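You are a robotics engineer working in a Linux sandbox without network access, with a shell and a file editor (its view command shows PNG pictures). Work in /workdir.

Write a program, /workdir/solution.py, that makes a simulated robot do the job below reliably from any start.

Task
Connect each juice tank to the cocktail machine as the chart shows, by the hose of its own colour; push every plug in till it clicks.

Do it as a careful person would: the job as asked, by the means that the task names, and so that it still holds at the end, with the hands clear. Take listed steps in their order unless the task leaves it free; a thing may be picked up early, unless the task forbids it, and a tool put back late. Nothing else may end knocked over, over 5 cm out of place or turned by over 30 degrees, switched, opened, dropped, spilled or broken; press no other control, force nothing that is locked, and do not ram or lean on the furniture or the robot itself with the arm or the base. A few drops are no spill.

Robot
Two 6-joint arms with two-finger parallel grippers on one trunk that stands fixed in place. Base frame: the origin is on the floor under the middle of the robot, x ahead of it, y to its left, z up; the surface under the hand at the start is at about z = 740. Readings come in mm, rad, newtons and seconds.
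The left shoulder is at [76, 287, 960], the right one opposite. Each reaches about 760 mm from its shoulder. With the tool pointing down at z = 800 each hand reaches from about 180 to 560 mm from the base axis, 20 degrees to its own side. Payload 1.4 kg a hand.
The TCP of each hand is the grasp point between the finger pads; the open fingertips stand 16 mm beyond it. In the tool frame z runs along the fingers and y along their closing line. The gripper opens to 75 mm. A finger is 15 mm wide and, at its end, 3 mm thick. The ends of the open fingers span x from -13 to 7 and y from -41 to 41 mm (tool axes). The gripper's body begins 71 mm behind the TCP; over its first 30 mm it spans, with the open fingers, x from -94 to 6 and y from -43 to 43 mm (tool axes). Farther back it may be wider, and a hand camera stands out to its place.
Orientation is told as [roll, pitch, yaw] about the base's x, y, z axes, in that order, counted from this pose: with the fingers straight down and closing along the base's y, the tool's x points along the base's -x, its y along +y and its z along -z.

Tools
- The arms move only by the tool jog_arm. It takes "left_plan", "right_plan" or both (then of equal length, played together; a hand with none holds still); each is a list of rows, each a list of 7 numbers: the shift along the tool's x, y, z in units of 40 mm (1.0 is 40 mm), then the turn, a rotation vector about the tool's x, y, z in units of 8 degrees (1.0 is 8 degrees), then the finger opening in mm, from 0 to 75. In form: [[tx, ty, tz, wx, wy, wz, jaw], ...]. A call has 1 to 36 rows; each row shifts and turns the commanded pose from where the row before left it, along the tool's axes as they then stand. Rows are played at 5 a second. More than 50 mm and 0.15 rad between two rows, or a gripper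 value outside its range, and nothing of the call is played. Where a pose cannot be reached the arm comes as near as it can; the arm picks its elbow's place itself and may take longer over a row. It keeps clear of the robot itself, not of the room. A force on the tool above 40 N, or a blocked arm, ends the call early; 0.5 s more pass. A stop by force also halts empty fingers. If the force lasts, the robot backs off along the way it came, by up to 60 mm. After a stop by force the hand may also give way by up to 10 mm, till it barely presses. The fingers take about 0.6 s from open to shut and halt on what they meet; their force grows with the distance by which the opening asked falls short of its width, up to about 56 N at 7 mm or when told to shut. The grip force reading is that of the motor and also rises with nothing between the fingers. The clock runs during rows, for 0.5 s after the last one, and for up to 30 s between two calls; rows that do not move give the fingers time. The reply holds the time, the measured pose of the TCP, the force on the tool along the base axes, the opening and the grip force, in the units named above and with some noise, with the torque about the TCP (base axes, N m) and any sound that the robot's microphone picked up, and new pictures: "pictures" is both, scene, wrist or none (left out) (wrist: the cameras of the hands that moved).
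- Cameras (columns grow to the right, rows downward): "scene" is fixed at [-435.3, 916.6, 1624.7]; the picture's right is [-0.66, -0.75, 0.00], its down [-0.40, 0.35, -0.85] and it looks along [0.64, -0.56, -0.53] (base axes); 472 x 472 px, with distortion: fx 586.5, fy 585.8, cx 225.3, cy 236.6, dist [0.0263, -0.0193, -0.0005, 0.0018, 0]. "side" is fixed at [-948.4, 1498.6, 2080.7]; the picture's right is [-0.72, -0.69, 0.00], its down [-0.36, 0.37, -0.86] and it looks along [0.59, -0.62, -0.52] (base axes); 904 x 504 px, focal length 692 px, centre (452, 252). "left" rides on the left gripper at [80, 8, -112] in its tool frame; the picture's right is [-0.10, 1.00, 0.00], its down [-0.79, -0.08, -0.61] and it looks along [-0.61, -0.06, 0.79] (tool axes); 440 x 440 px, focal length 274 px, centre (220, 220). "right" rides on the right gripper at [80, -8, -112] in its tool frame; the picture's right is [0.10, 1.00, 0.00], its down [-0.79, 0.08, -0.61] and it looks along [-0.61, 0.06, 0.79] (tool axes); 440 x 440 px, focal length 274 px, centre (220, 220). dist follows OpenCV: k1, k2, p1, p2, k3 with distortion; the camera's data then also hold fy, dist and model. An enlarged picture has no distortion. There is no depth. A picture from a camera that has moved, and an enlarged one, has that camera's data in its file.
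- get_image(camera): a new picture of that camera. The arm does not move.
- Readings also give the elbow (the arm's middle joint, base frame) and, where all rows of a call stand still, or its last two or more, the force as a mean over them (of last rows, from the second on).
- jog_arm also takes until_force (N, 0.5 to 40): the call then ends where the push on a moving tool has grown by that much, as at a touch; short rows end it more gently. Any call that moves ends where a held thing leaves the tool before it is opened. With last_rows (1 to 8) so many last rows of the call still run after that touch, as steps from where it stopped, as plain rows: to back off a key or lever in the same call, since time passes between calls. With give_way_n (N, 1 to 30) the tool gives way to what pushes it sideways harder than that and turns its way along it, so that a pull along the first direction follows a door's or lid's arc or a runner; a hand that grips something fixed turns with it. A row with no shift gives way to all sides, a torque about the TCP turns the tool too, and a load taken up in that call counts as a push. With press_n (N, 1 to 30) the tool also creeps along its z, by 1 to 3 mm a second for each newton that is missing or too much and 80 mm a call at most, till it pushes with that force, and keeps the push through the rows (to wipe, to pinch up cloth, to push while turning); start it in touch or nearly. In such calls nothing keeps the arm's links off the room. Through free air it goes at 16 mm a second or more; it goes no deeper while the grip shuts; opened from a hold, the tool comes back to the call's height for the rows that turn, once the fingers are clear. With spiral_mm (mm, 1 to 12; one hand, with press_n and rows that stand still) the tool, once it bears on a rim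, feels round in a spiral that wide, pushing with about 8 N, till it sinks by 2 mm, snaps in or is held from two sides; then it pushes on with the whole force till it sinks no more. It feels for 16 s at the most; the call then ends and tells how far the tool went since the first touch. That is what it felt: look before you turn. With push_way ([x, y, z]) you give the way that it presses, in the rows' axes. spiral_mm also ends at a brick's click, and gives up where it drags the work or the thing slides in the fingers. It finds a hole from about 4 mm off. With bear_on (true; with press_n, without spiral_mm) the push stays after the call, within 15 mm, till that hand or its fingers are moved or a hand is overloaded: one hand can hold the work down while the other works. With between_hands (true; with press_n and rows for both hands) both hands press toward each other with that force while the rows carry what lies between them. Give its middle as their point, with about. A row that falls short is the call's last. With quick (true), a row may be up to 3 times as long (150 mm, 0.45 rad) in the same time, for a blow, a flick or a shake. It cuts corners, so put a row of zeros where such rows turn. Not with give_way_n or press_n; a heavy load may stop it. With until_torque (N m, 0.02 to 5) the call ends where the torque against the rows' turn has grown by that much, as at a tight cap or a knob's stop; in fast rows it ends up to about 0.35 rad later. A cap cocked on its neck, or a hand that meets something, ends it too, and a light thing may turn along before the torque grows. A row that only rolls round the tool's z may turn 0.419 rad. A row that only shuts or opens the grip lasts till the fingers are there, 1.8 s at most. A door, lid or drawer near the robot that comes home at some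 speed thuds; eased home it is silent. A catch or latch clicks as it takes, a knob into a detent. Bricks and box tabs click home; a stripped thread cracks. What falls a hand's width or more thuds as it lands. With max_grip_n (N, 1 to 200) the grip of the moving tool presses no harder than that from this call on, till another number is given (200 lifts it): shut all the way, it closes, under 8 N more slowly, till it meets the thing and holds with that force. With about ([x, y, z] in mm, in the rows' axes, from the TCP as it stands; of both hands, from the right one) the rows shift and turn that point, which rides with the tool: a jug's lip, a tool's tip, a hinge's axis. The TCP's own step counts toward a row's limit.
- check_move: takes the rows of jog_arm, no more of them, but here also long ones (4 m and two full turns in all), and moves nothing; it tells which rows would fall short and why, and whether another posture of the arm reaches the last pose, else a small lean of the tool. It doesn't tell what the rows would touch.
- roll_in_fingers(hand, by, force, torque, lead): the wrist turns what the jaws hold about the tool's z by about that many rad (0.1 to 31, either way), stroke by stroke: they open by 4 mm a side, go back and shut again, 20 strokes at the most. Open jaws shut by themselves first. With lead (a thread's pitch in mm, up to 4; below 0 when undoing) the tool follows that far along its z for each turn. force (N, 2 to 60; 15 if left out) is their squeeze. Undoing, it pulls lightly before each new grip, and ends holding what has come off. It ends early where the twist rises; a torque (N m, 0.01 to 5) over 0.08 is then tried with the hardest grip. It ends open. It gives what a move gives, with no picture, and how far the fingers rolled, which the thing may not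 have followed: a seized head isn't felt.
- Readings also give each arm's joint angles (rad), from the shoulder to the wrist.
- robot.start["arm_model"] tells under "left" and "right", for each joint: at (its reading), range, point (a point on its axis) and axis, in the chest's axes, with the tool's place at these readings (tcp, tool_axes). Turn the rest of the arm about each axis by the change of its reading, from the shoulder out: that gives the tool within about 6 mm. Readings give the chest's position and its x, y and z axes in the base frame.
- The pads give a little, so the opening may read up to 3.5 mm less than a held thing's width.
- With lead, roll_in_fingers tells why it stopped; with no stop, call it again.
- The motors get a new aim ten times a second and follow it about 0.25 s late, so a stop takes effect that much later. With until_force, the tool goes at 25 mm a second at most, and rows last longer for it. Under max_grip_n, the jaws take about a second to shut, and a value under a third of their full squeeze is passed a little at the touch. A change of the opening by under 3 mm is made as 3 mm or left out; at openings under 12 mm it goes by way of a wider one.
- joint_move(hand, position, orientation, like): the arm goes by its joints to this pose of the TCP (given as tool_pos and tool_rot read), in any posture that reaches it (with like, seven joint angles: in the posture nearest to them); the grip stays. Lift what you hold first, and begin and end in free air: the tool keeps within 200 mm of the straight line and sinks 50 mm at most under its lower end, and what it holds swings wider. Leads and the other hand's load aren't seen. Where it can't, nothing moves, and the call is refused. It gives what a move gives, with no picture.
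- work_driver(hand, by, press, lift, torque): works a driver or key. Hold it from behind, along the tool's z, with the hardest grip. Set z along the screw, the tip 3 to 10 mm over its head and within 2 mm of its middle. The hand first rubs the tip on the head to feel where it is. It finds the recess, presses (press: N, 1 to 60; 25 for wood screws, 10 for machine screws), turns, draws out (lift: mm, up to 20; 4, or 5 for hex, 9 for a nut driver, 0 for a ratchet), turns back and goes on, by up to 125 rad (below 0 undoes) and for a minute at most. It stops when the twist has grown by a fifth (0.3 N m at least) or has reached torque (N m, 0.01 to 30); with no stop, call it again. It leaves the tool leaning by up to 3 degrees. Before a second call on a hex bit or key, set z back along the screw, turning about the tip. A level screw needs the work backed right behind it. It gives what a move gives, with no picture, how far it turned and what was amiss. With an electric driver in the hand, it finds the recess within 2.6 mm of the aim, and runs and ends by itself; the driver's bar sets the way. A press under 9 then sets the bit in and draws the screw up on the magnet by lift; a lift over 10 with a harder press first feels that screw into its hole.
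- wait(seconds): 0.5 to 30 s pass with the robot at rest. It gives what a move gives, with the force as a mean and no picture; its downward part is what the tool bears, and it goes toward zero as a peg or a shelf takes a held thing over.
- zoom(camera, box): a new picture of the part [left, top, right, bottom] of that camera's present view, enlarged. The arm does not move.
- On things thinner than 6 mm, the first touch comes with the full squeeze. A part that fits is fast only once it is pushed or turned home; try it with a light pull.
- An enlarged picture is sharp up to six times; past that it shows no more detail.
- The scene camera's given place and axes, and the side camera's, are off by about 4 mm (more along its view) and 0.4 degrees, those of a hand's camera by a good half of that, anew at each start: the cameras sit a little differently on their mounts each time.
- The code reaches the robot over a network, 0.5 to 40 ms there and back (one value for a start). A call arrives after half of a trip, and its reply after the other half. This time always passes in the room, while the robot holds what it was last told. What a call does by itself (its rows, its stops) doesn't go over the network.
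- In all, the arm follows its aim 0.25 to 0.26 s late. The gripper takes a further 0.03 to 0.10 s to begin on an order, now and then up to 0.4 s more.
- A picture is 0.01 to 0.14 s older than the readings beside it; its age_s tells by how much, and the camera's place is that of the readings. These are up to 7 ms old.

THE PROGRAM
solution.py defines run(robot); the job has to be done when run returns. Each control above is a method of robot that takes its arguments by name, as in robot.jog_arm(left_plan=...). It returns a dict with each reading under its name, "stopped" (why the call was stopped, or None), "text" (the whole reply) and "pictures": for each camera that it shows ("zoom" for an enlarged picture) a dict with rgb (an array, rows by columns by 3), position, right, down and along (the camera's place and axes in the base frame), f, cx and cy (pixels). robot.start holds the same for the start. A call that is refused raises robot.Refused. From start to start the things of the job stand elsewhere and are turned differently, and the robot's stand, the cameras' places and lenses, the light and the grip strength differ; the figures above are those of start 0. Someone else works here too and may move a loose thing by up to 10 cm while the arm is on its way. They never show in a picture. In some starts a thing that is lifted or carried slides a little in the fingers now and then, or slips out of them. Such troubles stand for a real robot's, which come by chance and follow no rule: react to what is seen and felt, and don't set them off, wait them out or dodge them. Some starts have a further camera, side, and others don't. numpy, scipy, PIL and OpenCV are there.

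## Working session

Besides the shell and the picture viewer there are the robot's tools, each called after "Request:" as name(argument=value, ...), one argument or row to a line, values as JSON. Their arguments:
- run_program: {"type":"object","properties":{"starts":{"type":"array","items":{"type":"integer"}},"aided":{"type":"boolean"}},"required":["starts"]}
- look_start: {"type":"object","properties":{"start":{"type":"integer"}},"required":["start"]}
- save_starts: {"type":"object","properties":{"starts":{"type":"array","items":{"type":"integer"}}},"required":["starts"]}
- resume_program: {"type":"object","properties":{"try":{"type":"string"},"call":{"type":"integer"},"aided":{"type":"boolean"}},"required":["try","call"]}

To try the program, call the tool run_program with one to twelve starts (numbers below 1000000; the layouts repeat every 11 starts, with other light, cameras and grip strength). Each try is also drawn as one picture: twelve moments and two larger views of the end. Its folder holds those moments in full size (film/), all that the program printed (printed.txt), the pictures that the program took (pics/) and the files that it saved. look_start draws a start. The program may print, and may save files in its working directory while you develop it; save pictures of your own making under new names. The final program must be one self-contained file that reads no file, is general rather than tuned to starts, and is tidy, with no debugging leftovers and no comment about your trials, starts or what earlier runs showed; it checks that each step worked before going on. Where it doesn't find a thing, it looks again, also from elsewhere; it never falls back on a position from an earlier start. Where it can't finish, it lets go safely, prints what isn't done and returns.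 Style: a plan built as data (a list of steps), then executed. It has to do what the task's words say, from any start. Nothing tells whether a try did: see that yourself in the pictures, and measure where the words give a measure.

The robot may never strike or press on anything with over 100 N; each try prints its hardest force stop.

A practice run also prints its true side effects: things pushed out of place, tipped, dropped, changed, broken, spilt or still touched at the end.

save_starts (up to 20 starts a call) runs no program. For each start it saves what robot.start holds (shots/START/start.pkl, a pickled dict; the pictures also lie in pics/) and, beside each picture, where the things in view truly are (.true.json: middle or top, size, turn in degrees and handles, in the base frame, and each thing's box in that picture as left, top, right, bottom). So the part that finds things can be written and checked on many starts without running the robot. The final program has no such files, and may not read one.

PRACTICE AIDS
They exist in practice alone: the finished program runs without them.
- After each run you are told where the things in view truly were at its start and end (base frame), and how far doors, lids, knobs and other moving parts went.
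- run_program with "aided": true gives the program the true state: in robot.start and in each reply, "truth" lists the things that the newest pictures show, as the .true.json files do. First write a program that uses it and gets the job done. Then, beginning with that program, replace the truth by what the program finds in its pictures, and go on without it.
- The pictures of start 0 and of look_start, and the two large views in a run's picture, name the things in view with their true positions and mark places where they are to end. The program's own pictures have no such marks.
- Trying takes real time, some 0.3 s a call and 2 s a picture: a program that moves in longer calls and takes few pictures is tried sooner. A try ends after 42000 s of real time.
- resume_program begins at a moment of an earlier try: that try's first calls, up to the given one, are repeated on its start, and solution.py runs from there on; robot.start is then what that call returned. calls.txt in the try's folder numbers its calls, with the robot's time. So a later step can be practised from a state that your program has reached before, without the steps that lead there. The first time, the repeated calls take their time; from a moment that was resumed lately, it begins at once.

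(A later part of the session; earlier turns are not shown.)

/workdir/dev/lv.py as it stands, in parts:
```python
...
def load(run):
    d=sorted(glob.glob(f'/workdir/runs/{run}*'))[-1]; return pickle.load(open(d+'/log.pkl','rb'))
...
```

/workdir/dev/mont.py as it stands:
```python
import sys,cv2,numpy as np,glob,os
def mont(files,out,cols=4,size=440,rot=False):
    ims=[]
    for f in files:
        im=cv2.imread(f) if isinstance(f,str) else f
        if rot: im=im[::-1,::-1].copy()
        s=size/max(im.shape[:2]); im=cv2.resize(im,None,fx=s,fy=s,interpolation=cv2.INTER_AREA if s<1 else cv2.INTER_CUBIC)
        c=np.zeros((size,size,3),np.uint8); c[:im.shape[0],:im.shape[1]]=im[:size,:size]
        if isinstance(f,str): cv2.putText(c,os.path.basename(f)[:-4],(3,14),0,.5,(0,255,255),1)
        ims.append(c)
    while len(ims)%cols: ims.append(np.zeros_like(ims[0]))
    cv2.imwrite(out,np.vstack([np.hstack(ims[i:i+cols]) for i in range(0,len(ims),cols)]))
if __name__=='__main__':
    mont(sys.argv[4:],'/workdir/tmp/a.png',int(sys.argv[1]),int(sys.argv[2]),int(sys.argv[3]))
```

```bash
cd /workdir && cat src/07_arm.py
```

```text
# ---------------------------------------------------------------- the arms

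def find_fingertip(view, expected):
    """The pixel of a finger's dark point against the table, near the expected one, or None."""
    steps = np.arange(-24, 24.1, 0.5)
    grid = expected + np.stack(np.meshgrid(steps, steps), -1)
    patch = sample(view.grey + view.chroma, grid)
    table, finger = np.median(patch[:16]), np.percentile(patch[-16:], 20)
    labels = cv2.connectedComponents((patch < (table + finger) / 2).astype(np.uint8))[1]
    foot = labels[-16:].ravel()
    dark = labels == np.bincount(foot, foot > 0).argmax()
    top = dark.any(1).argmax()
    if finger > 0.6 * table or not 2 < top < 74 or not 18 < dark[top + 20].sum() < 36:
        return None
    return grid[top, 0] + [np.nonzero(dark[top:top + 3])[1].mean() / 2, -0.25]


def clears_machine(pose):
    """Whether the hand is clear of the machine and the tanks in this pose."""
    x, y, z = carry(pose, HAND_CORNERS).T
    return ((x < -2) | (z > np.where(np.abs(y) < 140, 90, 175))).all()


class Kinematics:
    """Where the tool and the camera are for given joint readings, learned from pictures.

    What is learned: the robot's stand (0-5), the joints' offsets (6-11), their sag (12-15) and
    the camera's turn on its mount (16-18).
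    """

    def __init__(self, start, side):
        model, chest = start["arm_model"][side], np.array(start["chest position"])
        self.rest = np.array(model["at"])[JOINTS]
        self.limits = np.array(model["range"])[JOINTS]
        self.axes = unit(np.array(model["axis"])[JOINTS])
        self.points = np.array(model["point"])[JOINTS] + chest
        self.tool = frame(model["tcp"] + chest,
                          Rotation.from_matrix(np.array(model["tool_axes"]).T).as_matrix())
        picture = start["pictures"][side]
        axes = np.array([picture[key] for key in ("right", "down", "along")]).T
        camera = frame(picture["position"], Rotation.from_matrix(axes).as_matrix())
        self.mount = self.given_mount = np.linalg.inv(self.tool) @ camera
        self.mount_errors = []
        self.learned = np.zeros(19)
        self.doubt = np.diag(np.r_[30, 45, 3, np.radians([0.3, 0.3, 4] + [2.0] * 5 + [3.0]),
                                   0.01, 0.01, 0.01, 0.01, np.radians([0.4] * 3)] ** 2)
        self.local = np.eye(4)

    def chain(self, joints):
        """The tool's pose as the robot reads it, and the joints' axes and points."""
        link, axes, points = np.eye(4), [], []
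        for axis, point, angle in zip(self.axes, self.points, joints - self.rest):
            axes.append(link[:3, :3] @ axis)
            points.append(carry(link, point))
            rotation = turn(axis * angle)
            link = link @ frame(point - rotation @ point, rotation)
        return link @ self.tool, np.array(axes), np.array(points)

    def modelled(self, joints, learned):
        tool, axes, points = self.chain(joints)
        weight = np.cross(carry(tool, (-40, 0, -120)) - points, (0, 0, -1)) / 250
        sag = np.r_[0, learned[12:16], 0] * (weight * axes).sum(1)
        machine = frame((470, 0, 740)) @ twist(learned[:6])
        return np.linalg.inv(machine) @ self.chain(joints + learned[6:12] + sag)[0]

    def pose(self, joints):
        return self.local @ self.modelled(joints, self.learned)

    def camera(self, joints, learned):
        return self.modelled(joints, learned) @ self.mount @ frame(axes=turn(learned[16:]))

    def eye(self):
        """The camera's frame in the tool's."""
        return self.mount @ frame(axes=turn(self.learned[16:]))

    def check_mount(self, view, opening):
        """Learns where the camera sits, if a picture shows both fingertips against the table."""
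        tips = (FINGERTIP + [0, opening / 2, 0]) * [[1, 1, 1], [1, -1, 1]]
        tips = carry(np.linalg.inv(self.given_mount), tips)
        seen = [find_fingertip(view, pixel) for pixel in view.pixels(tips)]
        if any(pixel is None for pixel in seen):
            return
        gaps, jacobian = slopes(lambda shift: (view.pixels(tips - shift) - seen).ravel(), np.zeros(3))
        error = -np.linalg.lstsq(jacobian, gaps, rcond=None)[0]
        if np.abs(gaps + jacobian @ error).max() < 0.6:
            self.mount_errors.append(error)
            self.mount = self.given_mount @ frame(np.median(self.mount_errors, axis=0))

    def correct(self, view, joints):
        """Finds the pose of a new picture and learns from it; tells whether that worked."""
        view.pose = guess = self.camera(joints, self.learned)
        jacobian = slopes(lambda p: between(guess, self.camera(joints, p)), self.learned)[1]
        slack = spread(1.0, 0.25)
        information = locate(view, jacobian @ self.doubt @ jacobian.T + slack)
        if information is None:
            view.pose = self.local @ guess
            return False
        noise = slack + np.linalg.inv(information + np.linalg.inv(spread(100, 30)))
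        learned = self.learned
        for _ in range(2):
            gap, jacobian = slopes(lambda p: between(view.pose, self.camera(joints, p)), learned)
            gain = self.doubt @ jacobian.T @ np.linalg.inv(jacobian @ self.doubt @ jacobian.T + noise)
            learned = self.learned - gain @ (gap + jacobian @ (self.learned - learned))
        self.learned, self.doubt = learned, self.doubt - gain @ jacobian @ self.doubt
        self.local = view.pose @ np.linalg.inv(self.camera(joints, learned))
        view.surprise = between(guess, view.pose)  # DBG
        return True

    def joints_at(self, tool, joints):
        """The joint angles, close to these, that belong to a pose as the robot reads it."""
        for _ in range(4):
            joints = joints + np.linalg.solve(self.jacobian(joints), between(self.chain(joints)[0], tool))
        return joints

    def solve(self, target, joints):
        """The readings at which the tool has the target pose, or None if out of reach."""
        scale = np.r_[1, 1, 1, 200, 200, 200]
        for _ in range(40):
            gap = between(self.pose(joints), target) * scale
            if np.abs(gap).max() < 0.02:
                inside = (joints > self.limits[:, 0] + 0.04) & (joints < self.limits[:, 1] - 0.04)
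                return joints if inside.all() else None
            jacobian = self.jacobian(joints) * scale[:, None]
            step = np.linalg.solve(jacobian.T @ jacobian + np.eye(6), jacobian.T @ gap)
            joints = joints + step * min(1, 0.3 / np.abs(step).max())
        return None

    def jacobian(self, joints):
        """The tool's twist, in its own axes, for each joint's turn."""
        tool, axes, points = self.chain(joints)
        return np.c_[np.cross(axes, tool[:3, 3] - points) @ tool[:3, :3], axes @ tool[:3, :3]].T


class Arm:
    """One arm with its gripper and its camera."""

    def __init__(self, robot, side):
        self.robot, self.side, self.sign = robot, side, 1 if side == "left" else -1
        self.kinematics = Kinematics(robot.start, side)
        self.take(robot.start)
        self.aim = self.tool  # the commanded pose, in the robot's own terms
        self.lead = np.zeros(6)  # by how much each joint is commanded beyond its goal
        self.jaw = 75.0

    def reading(self, name):
        return self.reply[f"{self.side}_{name}"]

    def take(self, reply):
        """Notes the readings of a reply; the tool's pose is told more finely than the joints."""
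        self.reply = reply
        axes = Rotation.from_euler("xyz", self.reading("tool_rot")).as_matrix() @ TOOL_DOWN
        self.tool = frame(self.reading("tool_pos"), axes)
        rough = np.array(self.reading("joint angles"))[JOINTS]
        self.joints = self.kinematics.joints_at(self.tool, rough)

    @property
    def pose(self):
        return self.kinematics.pose(self.joints)

    @property
    def force(self):
        """The force on the tool."""
        return np.array(self.reply.get(f"{self.side}_mean force", self.reading("contact_force")))

    def joints_for(self, pose, near=None):
        joints = self.kinematics.solve(pose, self.joints if near is None else near)
        if joints is None:
            raise Trouble(f"the {self.side} arm can't reach {pose[:3, 3].round()}")
        return joints

    def path_through(self, poses):
        path = [self.joints]
        for pose in poses:
            path.append(self.joints_for(pose, path[-1]))
        return path

    def rows_for(self, path, step):
        """Rows that lead the commanded pose through these joint angles in straight lines."""
        rows, here = [], self.aim
        for joints, stride in zip(path, np.broadcast_to(step, len(path))):
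            aim = self.kinematics.chain(joints)[0]
            whole = between(here, aim)
            count = int(max(np.linalg.norm(whole[:3]), 330 * np.linalg.norm(whole[3:])) / stride) + 1
            poses = [here @ twist(whole * i / count) for i in range(count + 1)]
            for part in map(between, poses, poses[1:]):
                rows.append([*part[:3] / 40, *np.degrees(part[3:]) / 8, self.jaw])
            here = aim
        return np.array(rows).tolist()

    def still(self, count):
        return [[0, 0, 0, 0, 0, 0, self.jaw]] * count

    def play(self, rows):
        self.take(self.robot.jog_arm(**{f"{self.side}_plan": rows}))
        note("jog", self, rows=rows)  # DBG

    def steer(self, path, step, rest=1):
        """Plays the commanded pose through these joint angles; tells whether nothing stopped it."""
        rows = self.rows_for(path, step) + self.still(rest)
        self.aim = self.kinematics.chain(path[-1])[0]
        self.heard = ""
        for first in range(0, len(rows), 36):
            self.play(rows[first:first + 36])
            self.heard += str(self.reply.get("heard", ""))
            if self.reply["stopped"] or "out of reach" in self.reply["text"]:
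                print("   STOP", self.reply["stopped"], self.reply["text"].split("\n")[-1])  # DBG
                self.relax()
                return False
        return True

    def relax(self):
        """Makes the pose at which the arm stands its commanded pose."""
        self.aim = self.tool
        self.take(self.robot.joint_move(hand=self.side, position=self.reading("tool_pos"),
                                        orientation=self.reading("tool_rot"),
                                        like=self.reading("joint angles")))
        note("relax", self)  # DBG

    def reaches(self, *poses):
        """Whether the arm could go through these poses, clear of the machine and of itself."""
        try:
            rows = self.rows_for(self.path_through(poses)[1:], 150)
        except Trouble:
            return False
        return all(map(clears_machine, poses)) and "every row is in reach" in \
            self.robot.check_move(**{f"{self.side}_plan": rows})["text"]

    def move(self, *poses, step=30.0):
        """Goes through the poses, aiming beyond each by what the joints trail."""
        path = np.array(self.path_through(poses))
        leads = FRICTION * np.clip(np.diff(path, axis=0) / 0.005, -1, 1)
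        self.lead = leads[-1]
        if not self.steer(path[1:] + leads, step, 2):
            raise Trouble(f"the {self.side} arm was stopped on its way")

    def glide(self, pose, run_up, point, tolerance):
        """Brings a point of the tool exactly to its place in a pose.

        The joints stick in small steps, but a longer stroke ends alike each time: so the stroke
        from run_up away is repeated, each time aimed off by what the last one missed.
        """
        _, far, goal = self.path_through([shifted(pose, *run_up), pose])
        slack = FRICTION * np.sign(goal - far)
        self.lead = slack.copy()
        for gain in (0.9, 0.7, 0.6, 0.6, 0.5, 0.5):
            if not self.steer([far - slack, far + self.lead, goal + self.lead], [20, 20, 5]):
                raise Trouble(f"the {self.side} arm was stopped near its goal")
            miss = carry(self.pose, point) - carry(pose, point)
            note("miss", miss=miss)  # DBG
            if (np.abs(miss) < tolerance).all() or np.linalg.norm(miss) > 15:
                break
            self.lead += self.joints_for(shifted(pose, *-gain * miss), goal) - goal
        if (np.abs(miss) > 2.5 * np.array(tolerance)).any():
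            raise Trouble(f"the {self.side} hand is held off its goal by {miss.round()} mm")

    def go_on(self, pose, step):
        """Continues the last stroke to this pose."""
        if not self.steer([self.joints_for(pose) + self.lead], step):
            raise Trouble(f"the {self.side} arm was stopped at {self.pose[:3, 3].round()}")

    def push(self, pose, point, force, step=25.0, most=MOST_LEAD):
        """In this pose, presses a point of the tool on with a force, by loading each soft joint."""
        own = pose[:3, :3].T @ force
        torques = self.kinematics.jacobian(self.joints).T @ np.r_[own, np.cross(point, own)]
        goal, load = self.joints_for(pose) + self.lead, torques / STIFFNESS
        while np.abs(goal + load - self.joints).max() > most and np.abs(load).max() > 0.01:
            load *= 0.99
        return self.steer([goal + load], step, 3)

    def set_jaw(self, width):
        self.jaw = float(width)
        self.play(self.still(3))

    def look(self, hidden=()):
        """A picture of the hand camera, with its pose found from the machine where it shows.

        Plugs with the frames in hidden may stand between the camera and the machine.
        """
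        self.take(self.robot.wait(seconds=0.5))
        picture = self.robot.get_image(camera=self.side)["pictures"][self.side]
        view = View(picture)
        if self.jaw > 70 and self.pose[2, 2] < -0.95:
            self.kinematics.check_mount(view, self.reading("opening"))
        self.hide_fingers(view)
        fingers, inverse = view.hidden.copy(), np.linalg.inv(self.pose @ self.kinematics.eye())
        for plug in hidden:
            view.hide(carry(inverse @ plug, PLUG_HULL))
        view.located = self.kinematics.correct(view, self.joints)
        note("look", self, view=view, picture=picture)  # DBG
        view.hidden = fingers
        return view

    def zoom(self, view, point, times):
        """An enlarged picture round a point, from the pose of the view just taken."""
        half = view.size / times / 2
        middle = np.clip(view.project(point) + 0.5, half, view.size - half)
        box = np.r_[middle - half, middle + half].round().astype(int).tolist()
        picture = self.robot.zoom(camera=self.side, box=box)["pictures"]["zoom"]
        close = View(picture, view.white, view.pose)
        self.hide_fingers(close)
        note("zoom", self, view=close, picture=picture)  # DBG
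        return close

    def hide_fingers(self, view):
        inverse, gap = np.linalg.inv(self.kinematics.eye()), self.reading("opening") / 2
        for sign in (1, -1):
            corners = [(x, sign * (gap + y), z) for x, y, z in
                       [(-12, -0.3, 16), (7, 0.5, 16.5), (7, 4.5, 16.5), (10, -0.3, -5),
                        (10, -0.3, -71), (10, 27, -71), (-50, -0.3, -71), (-50, 27, -71)]]
            view.hide(carry(inverse, corners))
        view.hide(carry(inverse, [(x, y, z) for x in (10, -90) for y in (-60, 60)
                                  for z in (-62, -100)]))
```

```bash
cd /workdir && cat src/08_job.py src/dbg.py
```

```text
# ---------------------------------------------------------------- the job

# Poses of the left hand as (position, yaw, pitch); the right hand's are their mirror images.
PARKED = ((-150, 340, 240), 0, 20)
LEARNING_POSES = [((-130, 150, 210), 0, 42), ((-150, 120, 170), 0, 0), ((-110, 300, 150), -10, 25),
                  ((-120, 200, 100), -30, 45), ((-140, 330, 140), 0, 0), ((-160, 230, 180), 0, 0)]
CARRY_HEIGHT = 75.0
PUSHES = [(8, 0, 0), (14, 0, -1), (20, 0, -2), (26, 0, -3)]  # N, rising till the plug clicks
SEEKING = [(0, 0), (0, 1.3), (1.6, 0.5), (-1.6, 0.5), (0, -1.5)]  # mm off the socket, y and z


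def seated(socket, gap=0.0):
    """The frame of a plug that is in this socket, or this far from being home."""
    return frame(SOCKETS[socket] - (BODY_HALF + gap) * AHEAD)


def grasp_pose(plug, pitch=PITCH):
    """The hand behind a lying plug, with the fingertips beside it and just off the table."""
    pose = hand_pose((0, 0, 0), yaw_of(plug), pitch)
    behind = 11.0 * np.sin(np.radians(pitch)) / np.sin(np.radians(PITCH))
    x, y, z = carry(plug, -behind * AHEAD)
    return shifted(pose, x, y, max(z - 8.0, 1.0) - carry(pose, FINGERTIP)[2])


def upright(held):
    """A held plug's frame, rolled about its axis so that the fingers close level."""
    x = held[:3, 0]
    y = unit([0, 1, 0] - x * x[1])
    return frame(held[:3, 3], np.c_[x, y, np.cross(x, y)])


class Job:
    def __init__(self, robot):
        self.robot = robot
        self.arms = {side: Arm(robot, side) for side in ("left", "right")}
        self.active = None
        self.plugged = {}  # socket: colour
        self.last_seen = {}  # colour: y

    # -------- moving and looking

    def own_pose(self, arm, position, yaw, pitch):
        return hand_pose(np.multiply(position, (1, arm.sign, 1)), arm.sign * yaw, pitch)

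    def park(self, arm):
        self.rise(arm)
        arm.jaw = 75.0
        arm.move(self.own_pose(arm, *PARKED))

    def rise(self, arm, height=110.0):
        """Draws an empty hand up, along its fingers at first."""
        pose = arm.pose
        if pose[2, 3] < height - 15:
            back = shifted(pose, *(pose[:3, 2] * [-15, -15, -40]))
            up = shifted(back, z=height - back[2, 3])
            straight = shifted(pose, z=height - pose[2, 3])
            arm.move(*([back, up] if arm.reaches(back, up) else [straight]), step=20)

    def use(self, side):
        """The arm of this side; the other one makes room."""
        arm = self.arms[side]
        for other in self.arms.values():
            if other is not arm and self.active in (None, other):
                self.park(other)
        self.active = arm
        return arm

    def look(self, arm, held=None):
        plugs = [seated(socket) for socket in self.plugged]
        return arm.look(plugs if held is None else plugs + [arm.pose @ held])

    def learn(self, side):
        """Lets an arm learn where it stands, from several views of the machine."""
        arm, found = self.use(side), 0
        for count, pose in enumerate(2 * LEARNING_POSES, 1):
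            arm.move(shifted(self.own_pose(arm, *pose), x=-15 * (count > len(LEARNING_POSES))))
            found += self.look(arm).located
            if found >= 5 and len(arm.kinematics.mount_errors) >= 2:
                break
        print("learned", side, count, found, np.round(arm.kinematics.mount_errors, 1).tolist())  # DBG
        if found < 3:
            raise Trouble(f"the {side} camera doesn't find the machine")

    def survey(self, colour, side, near, wanted):
        """The loose plugs of a colour, looked for from one place after another."""
        plugs = []
        for back, aside in [(0, 0), (0, -130), (0, 130), (60, 0), (60, -260), (60, 260)]:
            y = np.clip(near + aside, -480, 480)
            arm = self.use(side if abs(y) < 60 else "left" if y > 0 else "right")
            self.rise(arm)
            arm.jaw = 75.0
            arm.move(hand_pose((-115 - back, y, 160), 0, 0))
            for pose, sure in find_plugs(self.look(arm), colour):
                loose = all(np.linalg.norm(pose[:2, 3] - seated(s)[:2, 3]) > 25 or sure > 0.85
                            for s, own in self.plugged.items() if own == colour)
                known = [p for p in plugs if np.linalg.norm(p[0][:3, 3] - pose[:3, 3]) < 13]
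                if loose and all(sure > other for _, other in known):
                    plugs = [p for p in plugs if not any(p is k for k in known)] + [(pose, sure)]
            plugs = sorted(plugs, key=lambda plug: -plug[1])[:wanted]
            print("  survey", colour, round(y), [(p[:3, 3].round().tolist(), round(yaw_of(p)), round(q, 2)) for p, q in plugs])  # DBG
            if len(plugs) == wanted and plugs[-1][1] > 0.6:
                break
        if not plugs:
            raise Trouble(f"no loose {colour} plug is to be seen")
        return [pose for pose, _ in plugs]

    # -------- handling a plug

    def pick(self, arm, colour, plug, pitch=PITCH):
        """Takes a lying plug; returns its frame in the tool's."""
        arm.jaw = 27.0
        grasp = grasp_pose(plug, pitch)
        arm.move(shifted(grasp, z=100), shifted(grasp, z=45))
        view = self.look(arm)
        plug, fit = fit_plug(view, colour, plug, (3, 3, 2, 4, 6), (8, 4, 2.5, 2))
        print("  hover", plug[:3, 3], round(yaw_of(plug)), round(np.degrees(plug[2, 0])), round(fit, 2), view.located)  # DBG
        if fit < 0.45:
            raise Trouble(f"the {colour} plug isn't where it was seen")
        grasp = grasp_pose(plug, pitch)
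        arm.glide(shifted(grasp, z=22), 9 * grasp[:3, 1] + [0, 0, 18], (0, 0, 12), (2.0, 1.2, 2.0))
        arm.go_on(grasp, 6)
        show("  down", arm, between(grasp, arm.pose)[:3], arm.pose[2, 3] - grasp[2, 3])  # DBG
        if arm.force[2] > 7:
            arm.relax()
        held = np.linalg.inv(arm.pose) @ plug
        arm.set_jaw(0)
        show("  shut", arm)  # DBG
        if not 12.5 < arm.reading("opening") < 18.5:
            raise Trouble(f"the fingers didn't close on the {colour} plug")
        return held

    def measure(self, arm, colour, held):
        """The frame of the held plug in the tool's, as the camera shows it now."""
        view = self.look(arm, held)
        close = arm.zoom(view, (arm.pose @ held)[:3, 3], 3)
        plug, fit = fit_plug(close, colour, arm.pose @ held, (3, 2, 3, 6, 2), (24, 12, 6, 3))
        print("  held", between(arm.pose @ held, plug) * [1, 1, 1, 57, 57, 57], round(fit, 2), view.located, getattr(view, "surprise", np.zeros(3))[:3])  # DBG
        if fit < 0.45:
            raise Trouble(f"the {colour} plug doesn't sit well in the fingers")
        return upright(np.linalg.inv(arm.pose) @ plug)

    def insert(self, arm, colour, socket, held):
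        """Brings the held plug to a socket and pushes it in till it clicks."""
        outward = np.sign(SOCKET_Y[socket] - 300 * arm.sign)
        inward = -np.sign(SOCKET_Y[socket])

        def hand(gap, y=0.0, z=0.0):
            return shifted(seated(socket, gap), 0, y, z) @ np.linalg.inv(upright(held))

        def nose():
            return carry(arm.pose @ held, NOSE) - SOCKETS[socket]

        for y, z in SEEKING:
            arm.move(hand(36, 38 * inward, 28), step=20)
            held = self.measure(arm, colour, held)
            point = carry(held, NOSE)
            arm.move(hand(34, 7 * outward, 24), hand(34, 7 * outward), step=15)
            self.look(arm, held)
            arm.glide(hand(18, y, z), (-16, 7 * outward, 0), point, (1.5, 0.7, 0.7))
            show("  aimed", arm, nose())  # DBG
            arm.go_on(hand(10, y, z), 3)
            show("  touch", arm, nose())  # DBG
            if np.abs(nose()[1:]).max() < 4 and self.press_home(arm, hand(1, y, z), point, nose):
                return
            arm.move(hand(32, 0, 2), step=10)
        raise Trouble(f"the {colour} plug doesn't go into its socket")

    def press_home(self, arm, home, point, nose):
        """Presses harder and harder while the nose goes in; tells whether the plug clicked."""
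        trim, clicked = np.zeros(3), False
        for force in PUSHES:
            free = arm.push(home, point, force + trim)
            clicked = "snap" in arm.heard or "click" in arm.heard
            show(f"  push {force}", arm, nose(), arm.heard)  # DBG
            if clicked or not free or nose()[0] < 4.5:
                break
            trim += 0.8 * (force + arm.force) * [0, 1, 1]
        else:
            arm.push(home, point, (36, 0, -5) + trim, step=45, most=0.7)
            clicked = "snap" in arm.heard or "click" in arm.heard
            show("  pulse", arm, nose(), arm.heard)  # DBG
        arm.steer([arm.joints], 40)
        arm.relax()
        show("  eased", arm, nose())  # DBG
        return clicked

    def let_go(self, arm):
        arm.set_jaw(28)
        self.rise(arm)

    def connect(self, colour, socket, side, outer):
        """Puts a loose plug of this colour into a socket."""
        wanted = 2 - list(self.plugged.values()).count(colour)
        plugs = self.survey(colour, side, self.last_seen.get(colour, SOCKET_Y[socket]), wanted)
        arm = self.use(side)
        way = unit(sum(plug[:3, 0] for plug in plugs))
        plugs.sort(key=lambda plug: arm.sign * np.cross(way, carry(plug, -100 * AHEAD))[2])
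        self.last_seen[colour] = plugs[0][1, 3]
        plug = plugs[-1]
        grasp = grasp_pose(plug)
        if not arm.reaches(shifted(grasp, z=100), shifted(grasp, x=-5, z=45), grasp):
            raise Trouble(f"the {colour} plug can't be taken from behind")
        held = self.pick(arm, colour, plug)
        arm.move(shifted(arm.pose, z=CARRY_HEIGHT - BODY_RADIUS), step=15)
        show("  lifted", arm)  # DBG
        self.insert(arm, colour, socket, held)
        self.plugged[socket] = colour
        self.let_go(arm)


def run(robot):
    job = Job(robot)
    job.learn("right")
    job.learn("left")
    for colour, tank, port in [("orange", 2, 6), ("yellow", 9, 4), ("red", 1, 5), ("blue", 10, 7),
                               ("green", 0, 3), ("purple", 11, 8)]:
        side = "left" if tank < 6 else "right"
        for socket in (tank, port):
            for attempt in range(2):
                print("STEP", colour, socket, "call", robot._n)
                try:
                    job.connect(colour, socket, side, socket == tank)
                    break
                except Trouble as trouble:
                    print("TROUBLE", trouble)
                    robot.get_image(camera="scene")
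                    job.let_go(job.active)
    for arm in job.arms.values():
        job.park(arm)
    print("plugged", job.plugged)
import pickle, time, os
LOG=[]; T0=time.time()
np.set_printoptions(suppress=True,linewidth=170,precision=2)
def note(tag,arm=None,**kw):
    d=dict(tag=tag,wall=time.time()-T0,**kw)
    if arm is not None:
        d.update(side=arm.side,reply={k:v for k,v in arm.reply.items() if k!='pictures'},aim=arm.aim.copy(),pose=arm.pose,joints=arm.joints,jaw=arm.jaw,learned=arm.kinematics.learned.copy(),eye=arm.kinematics.eye(),n=getattr(arm.robot,'_n',None))
    if 'view' in d:
        v=d.pop('view'); d['cam']=v.pose.copy(); d['white']=v.white; d['located']=getattr(v,'located',None); d['surprise']=getattr(v,'surprise',None)
        if not hasattr(v,'marks'): v.marks=[]
        d['_view']=v; d['hidden']=np.packbits(v.hidden>0)
    LOG.append(d)
    for e in [e for e in LOG if '_view' in e][:-6]: e['marks']=e.pop('_view').marks
def dump():
    for e in LOG:
        if '_view' in e: e['marks']=e.pop('_view').marks
    pickle.dump(LOG,open('log.pkl','wb'))
def run(robot):
    LOG.append(dict(tag='start',start=robot.start))
    try: main(robot)
    finally: dump()
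def show(tag,a,*extra):
    p=a.pose; r=a.reply
    print(tag,'n%d'%a.robot._n,p[:3,3].round(1),'p%.0f'%np.degrees(np.arctan2(np.hypot(p[0,2],p[1,2]),-p[2,2])),'F',a.force.round(0),'o',a.reading('opening'),*[e.round(1) if hasattr(e,'round') else e for e in extra])
```

```bash
cd /workdir && cat dev/t14.py; cat dev/lv.py; head -30 runs/013_start5/printed.txt; python3 - <<'E'
import pickle,numpy as np
np.set_printoptions(suppress=True,linewidth=200,precision=1)
L=pickle.load(open('runs/013_start5/log.pkl','rb'))
for e in L:
    if e.get('side')=='right' and e['tag'] in('jog','relax') and e['n']<160:
        r=e['reply']
        print(e['n'],e['tag'],len(e.get('rows',[])),e['aim'][:3,3]-np.array(r['right_tool_pos']),r['right_tool_pos'],r['stopped'],repr(r['text'][-260:]))
E
```

```text
import sys; sys.path.insert(0,'dev')
from core import *
from lv import load
L=load(sys.argv[1]); K={s:Kinematics(L[0]['start'],s) for s in ('left','right')}
a,b=int(sys.argv[2]),int(sys.argv[3]); n=0
for i,e in enumerate(L):
    n=e.get('n') or n
    if not a<=n<=b: continue
    if 'reply' in e:
        s=e['side']; qc=K[s].joints_at(e['aim'],e['joints']); p=e['pose']; r=e['reply']
        print(i,n,e['tag'],s[0],p[:3,3].round(1),'p%.0f'%np.degrees(np.arctan2(np.hypot(p[0,2],p[1,2]),-p[2,2])),'q',e['joints'].round(2),'dq',((qc-e['joints'])*1000).round().astype(int),r[s+'_contact_force'],r[s+'_torque'],r[s+'_opening'],r.get('heard',''),r['stopped'] or '')
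    else: print(i,{k:v for k,v in e.items() if k!='wall'})
import sys,pickle,glob,cv2,numpy as np
sys.path.insert(0,'/workdir/dev')
from mont import mont
def load(run):
    d=sorted(glob.glob(f'/workdir/runs/{run}*'))[-1]; return pickle.load(open(d+'/log.pkl','rb'))
def draw(e,scale=1,marks=True):
    im=e['picture']['rgb'][...,::-1].copy(); im=cv2.resize(im,None,fx=scale,fy=scale,interpolation=cv2.INTER_CUBIC)
    if marks:
        if 'hidden' in e and marks>1:
            h=np.unpackbits(e['hidden']).reshape(e['picture']['rgb'].shape[:2]); h=cv2.resize(h,im.shape[1::-1],interpolation=0)
            cv2.drawContours(im,cv2.findContours(h,1,1)[0],-1,(255,0,255),1)
        for px,ok in e.get('marks',[]):
            for (x,y),o in zip(px,ok): cv2.circle(im,(int((x+.5)*scale*16-8),int((y+.5)*scale*16-8)),12,(255,255,0) if o else (255,0,255),-1,cv2.LINE_AA,4)
    im=im[::-1,::-1].copy(); cv2.putText(im,f"{e.get('i','')} {e['tag']} n{e.get('n')}",(3,14),0,.5,(0,255,255),1)
    return im
if __name__=='__main__':
    L=load(sys.argv[1])
    for i,e in enumerate(L): e['i']=i
    P=[e for e in L if 'picture' in e]
    cols,size,marks=map(int,sys.argv[2:5])
    sel=eval(sys.argv[5]) if len(sys.argv)>5 else P
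    if isinstance(sel[0],int): sel=[L[i] for i in sel]
    mont([draw(e,size/440,marks) for e in sel],'/workdir/tmp/a.png',cols,size)
learned right 12 12 []
learned left 6 6 [[-1.6, -0.2, -5.5], [-1.6, -0.0, -5.9]]
STEP orange 2 call 57
  survey orange 190 [([-68.0, 154.0, 8.0], -14, np.float64(1.0)), ([-74.0, 107.0, 8.0], -10, np.float64(1.0))]
  hover [-68.32 153.94   8.46] -14 1 0.97 True
  down n70 [-77.9 156.   16.4] p45 F [-1.  2.  2.] o 27.0 [-0.9 -0.4  0.9] 0.0
  shut n71 [-77.5 155.9  16.7] p45 F [-1.  1.  2.] o 16.0
  lifted n72 [-79.1 157.9  78.6] p44 F [-0. -0. -3.] o 16.0
  held [-0.9   0.52 -0.11 -0.   -0.86  0.29] 0.65 True [1.84 0.61 1.1 ]
  aimed n82 [-40.5 189.7  48.9] p43 F [-4.  1.  1.] o 16.0 [-4.   0.5  0.4]
  touch n83 [-38.2 189.7  48.3] p42 F [-9.  2.  6.] o 16.0 [-1.7  0.4 -0.8]
  push (8, 0, 0) n84 [-35.4 191.   49.8] p41 F [-21.   3.  11.] o 16.0 [0.9 1.7 0.1] 
  eased n86 [-38.1 189.9  49.7] p41 F [-3. -0.  4.] o 16.0 [-1.9  0.4 -0.3]
  held [-0.82 -0.    0.17 -0.    0.03  0.03] 0.69 True [ 1.31 -0.25  0.86]
  aimed n95 [-40.9 189.5  50.3] p43 F [-3.  0. -0.] o 16.0 [-5.2  0.2  1.8]
  touch n96 [-36.5 190.8  49.3] p42 F [-6.  1.  3.] o 16.0 [-0.9  1.5  0.5]
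  push (8, 0, 0) n97 [-27.4 191.7  50.4] p43 F [-14.   2.   4.] o 16.0 [8.3 2.6 1.8] 
  push (14, 0, -1) n98 [-25.  192.4  52. ] p43 F [-18.   0.   1.] o 16.0 [10.7  3.4  3.7] 
  push (20, 0, -2) n99 [-23.7 192.9  52.7] p43 F [-21.  -1.  -0.] o 16.0 [12.1  3.9  4.6] 
  push (26, 0, -3) n100 [-22.6 192.7  53. ] p44 F [-25.  -0.   1.] o 16.0 [13.3  3.9  5. ] 
   STOP stopped in row 4 (left hand): the arm was blocked; the commanded pose is now the measured one stopped in row 4 (left hand): the arm was blocked; the commanded pose is now the measured one
  pulse n102 [-24.6 190.8  49.4] p43 F [ 0. -0.  1.] o 16.0 [11.2  1.5  1.2] snap
  eased n104 [-24.8 190.   49.2] p43 F [-1.  0. -0.] o 16.0 [11.   0.6  1. ]
STEP orange 6 call 107
  survey orange 107 [([-30.0, 101.0, 8.0], -10, np.float64(1.0))]
  hover [-31.08 100.72   8.73] -10 1 0.88 True
  down n118 [-41.4 101.7  18.3] p46 F [-1.  2.  1.] o 27.2 [-1.8 -0.7 -0.8] 1.8
  shut n119 [-41.  101.2  18.7] p47 F [-1.  1.  2.] o 15.5
  lifted n120 [-41.9 103.   78.6] p46 F [-0.  1. -2.] o 15.5
  held [-0.84 -0.03 -0.27 -0.    0.19 -0.34] 0.65 True [1.73 0.38 1.39]
3 jog 11 [ 2.2 -3.1 -0.3] [338.5, -150.2, 950.4] None "oint angles: [0.644, -0.225, 0.0, 2.25, 0.497, 1.988, 0.508]\nright_elbow: [28.9, -323.1, 1216.8]\nright joints allow a turn about the tool's z of: [1.571, -2.618]\nchest position: [-0.3, 0.0, 959.9]\nchest axes: [[1.0, 0.0, 0.0], [0.0, 1.0, 0.0], [0.0, 0.0, 1.0]]"
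6 jog 11 [2.7 2.3 0.3] [310.7, -139.7, 919.0] None "int angles: [0.469, 0.202, 0.0, 1.843, 1.042, 1.548, 0.628]\nright_elbow: [124.8, -267.0, 1219.2]\nright joints allow a turn about the tool's z of: [1.396, -2.793]\nchest position: [-0.3, 0.0, 959.9]\nchest axes: [[1.0, 0.0, 0.0], [0.0, 1.0, 0.0], [0.0, 0.0, 1.0]]"
9 jog 9 [ 0.4  0.6 -1.4] [341.9, -334.1, 899.2] None "nt angles: [-0.175, -0.171, 0.0, 2.339, 0.494, 1.435, -0.169]\nright_elbow: [35.1, -296.0, 1220.3]\nright joints allow a turn about the tool's z of: [2.443, -1.92]\nchest position: [-0.3, 0.0, 959.9]\nchest axes: [[1.0, 0.0, 0.0], [0.0, 1.0, 0.0], [0.0, 0.0, 1.0]]"
12 jog 8 [-1.4  2.6 -3.4] [334.0, -223.2, 857.9] None "int angles: [0.164, -0.295, 0.0, 2.815, -0.22, 1.347, -0.138]\nright_elbow: [4.0, -308.9, 1212.8]\nright joints allow a turn about the tool's z of: [2.269, -1.745]\nchest position: [-0.3, 0.0, 959.9]\nchest axes: [[1.0, 0.0, 0.0], [0.0, 1.0, 0.0], [0.0, 0.0, 1.0]]"
15 jog 13 [ 0.9 -3.6  0.5] [307.4, -358.9, 882.0] None "nt angles: [-0.223, 0.12, 0.0, 2.089, 0.874, 1.567, -0.077]\nright_elbow: [109.9, -311.0, 1222.0]\nright joints allow a turn about the tool's z of: [2.269, -2.094]\nchest position: [-0.3, 0.0, 959.9]\nchest axes: [[1.0, 0.0, 0.0], [0.0, 1.0, 0.0], [0.0, 0.0, 1.0]]"
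18 jog 7 [2.6 0.7 7.8] [294.9, -252.2, 919.8] None "joint angles: [0.145, 0.017, 0.0, 2.042, 1.03, 1.564, 0.284]\nright_elbow: [84.1, -296.0, 1224.1]\nright joints allow a turn about the tool's z of: [1.745, -2.443]\nchest position: [-0.3, 0.0, 959.9]\nchest axes: [[1.0, 0.0, 0.0], [0.0, 1.0, 0.0], [0.0, 0.0, 1.0]]"
21 jog 10 [ 0.  -0.2 -0.4] [310.1, -165.6, 962.5] None "joint angles: [0.66, -0.417, 0.0, 2.351, 0.55, 2.016, 0.661]\nright_elbow: [-8.9, -353.0, 1201.2]\nright joints allow a turn about the tool's z of: [1.396, -2.967]\nchest position: [-0.3, 0.0, 959.9]\nchest axes: [[1.0, 0.0, 0.0], [0.0, 1.0, 0.0], [0.0, 0.0, 1.0]]"
24 jog 11 [2.7 0.8 1.9] [294.1, -137.6, 911.6] None "joint angles: [0.504, 0.157, 0.0, 1.925, 1.0, 1.557, 0.656]\nright_elbow: [113.9, -269.9, 1220.9]\nright joints allow a turn about the tool's z of: [1.396, -2.793]\nchest position: [-0.3, 0.0, 959.9]\nchest axes: [[1.0, 0.0, 0.0], [0.0, 1.0, 0.0], [0.0, 0.0, 1.0]]"
27 jog 9 [ 0.2  1.9 -1.4] [325.5, -334.2, 898.7] None "nt angles: [-0.176, -0.243, 0.0, 2.398, 0.503, 1.449, -0.173]\nright_elbow: [17.1, -291.9, 1215.8]\nright joints allow a turn about the tool's z of: [2.443, -1.92]\nchest position: [-0.3, 0.0, 959.9]\nchest axes: [[1.0, 0.0, 0.0], [0.0, 1.0, 0.0], [0.0, 0.0, 1.0]]"
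30 jog 8 [-1.6  4.6 -3.8] [317.1, -224.2, 858.9] None " angles: [0.178, -0.398, 0.0, 2.866, -0.171, 1.361, -0.129]\nright_elbow: [-21.1, -315.0, 1202.9]\nright joints allow a turn about the tool's z of: [2.094, -1.571]\nchest position: [-0.3, 0.0, 959.9]\nchest axes: [[1.0, 0.0, 0.0], [0.0, 1.0, 0.0], [0.0, 0.0, 1.0]]"
33 jog 13 [ 3.3 -2.6  0.1] [290.7, -359.8, 881.7] None "nt angles: [-0.234, 0.061, 0.0, 2.155, 0.867, 1.574, -0.093]\nright_elbow: [95.0, -308.2, 1224.0]\nright joints allow a turn about the tool's z of: [2.269, -2.094]\nchest position: [-0.3, 0.0, 959.9]\nchest axes: [[1.0, 0.0, 0.0], [0.0, 1.0, 0.0], [0.0, 0.0, 1.0]]"
36 jog 7 [2.8 3.7 6.1] [279.2, -250.9, 921.5] None "int angles: [0.155, -0.042, 0.0, 2.094, 1.037, 1.559, 0.293]\nright_elbow: [69.2, -299.0, 1224.0]\nright joints allow a turn about the tool's z of: [1.745, -2.618]\nchest position: [-0.3, 0.0, 959.9]\nchest axes: [[1.0, 0.0, 0.0], [0.0, 1.0, 0.0], [0.0, 0.0, 1.0]]"
39 jog 7 [ 6.9 -1.4  8.7] [300.0, -373.4, 988.7] None "oint angles: [-0.33, -0.298, 0.0, 2.054, 0.974, 1.477, -0.168]\nright_elbow: [4.9, -280.9, 1212.0]\nright joints allow a turn about the tool's z of: [2.443, -1.92]\nchest position: [-0.3, 0.0, 959.9]\nchest axes: [[1.0, 0.0, 0.0], [0.0, 1.0, 0.0], [0.0, 0.0, 1.0]]"
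142 jog 9 [10.6  3.3  7.3] [341.2, -213.1, 892.4] None "43, 0.236, 0.0, 1.906, 0.941, 1.569, 0.389]\nright_elbow: [139.0, -280.0, 1217.1]\nright joints allow a turn about the tool's z of: [1.571, -2.618]\nchest position: [-0.3, 0.0, 959.9]\nchest axes: [[1.0, 0.0, 0.0], [0.0, 1.0, 0.0], [0.0, 0.0, 1.0]]\nstops so far: 1"
145 jog 7 [ 5.7  0.  10. ] [317.3, -350.8, 891.8] None "5, 0.183, 0.0, 1.979, 0.972, 1.562, -0.033]\nright_elbow: [126.9, -313.0, 1219.9]\nright joints allow a turn about the tool's z of: [2.269, -2.094]\nchest position: [-0.3, 0.0, 959.9]\nchest axes: [[1.0, 0.0, 0.0], [0.0, 1.0, 0.0], [0.0, 0.0, 1.0]]\nstops so far: 1"
148 jog 12 [8.4 0.9 5.8] [334.1, -74.8, 896.5] None "585, 0.44, 0.0, 1.621, 1.044, 1.527, 0.728]\nright_elbow: [170.0, -227.0, 1199.0]\nright joints allow a turn about the tool's z of: [1.222, -2.967]\nchest position: [-0.3, 0.0, 959.9]\nchest axes: [[1.0, 0.0, 0.0], [0.0, 1.0, 0.0], [0.0, 0.0, 1.0]]\nstops so far: 1"
152 jog 15 [10.6 -3.6  1.5] [320.8, -55.9, 801.0] None "969, 0.391, 0.0, 2.22, 0.248, 2.283, 1.321]\nright_elbow: [128.0, -201.0, 1204.0]\nright joints allow a turn about the tool's z of: [0.698, -0.175]\nchest position: [-0.3, 0.0, 959.9]\nchest axes: [[1.0, 0.0, 0.0], [0.0, 1.0, 0.0], [0.0, 0.0, 1.0]]\nstops so far: 1"
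155 jog 10 [10.6 -7.5 -0.8] [320.4, -52.3, 777.9] None "[0.977, 0.469, 0.0, 2.234, 0.155, 2.29, 1.332]\nright_elbow: [138.0, -185.0, 1196.1]\nright joints allow a turn about the tool's z of: [0.698, 0.0]\nchest position: [-0.3, 0.0, 959.9]\nchest axes: [[1.0, 0.0, 0.0], [0.0, 1.0, 0.0], [0.0, 0.0, 1.0]]\nstops so far: 1"
157 jog 3 [10.3 -7.9 -0.9] [320.7, -51.9, 778.0] None "[0.977, 0.469, 0.0, 2.234, 0.154, 2.29, 1.332]\nright_elbow: [138.0, -183.9, 1195.0]\nright joints allow a turn about the tool's z of: [0.698, 0.0]\nchest position: [-0.3, 0.0, 959.9]\nchest axes: [[1.0, 0.0, 0.0], [0.0, 1.0, 0.0], [0.0, 0.0, 1.0]]\nstops so far: 1"
159 jog 7 [ 7.9  3.8 13.6] [316.7, -54.2, 851.7] None "976, 0.274, 0.0, 2.117, 0.51, 2.274, 1.344]\nright_elbow: [111.0, -223.8, 1213.9]\nright joints allow a turn about the tool's z of: [0.698, -3.665]\nchest position: [-0.3, 0.0, 959.9]\nchest axes: [[1.0, 0.0, 0.0], [0.0, 1.0, 0.0], [0.0, 0.0, 1.0]]\nstops so far: 1"
```

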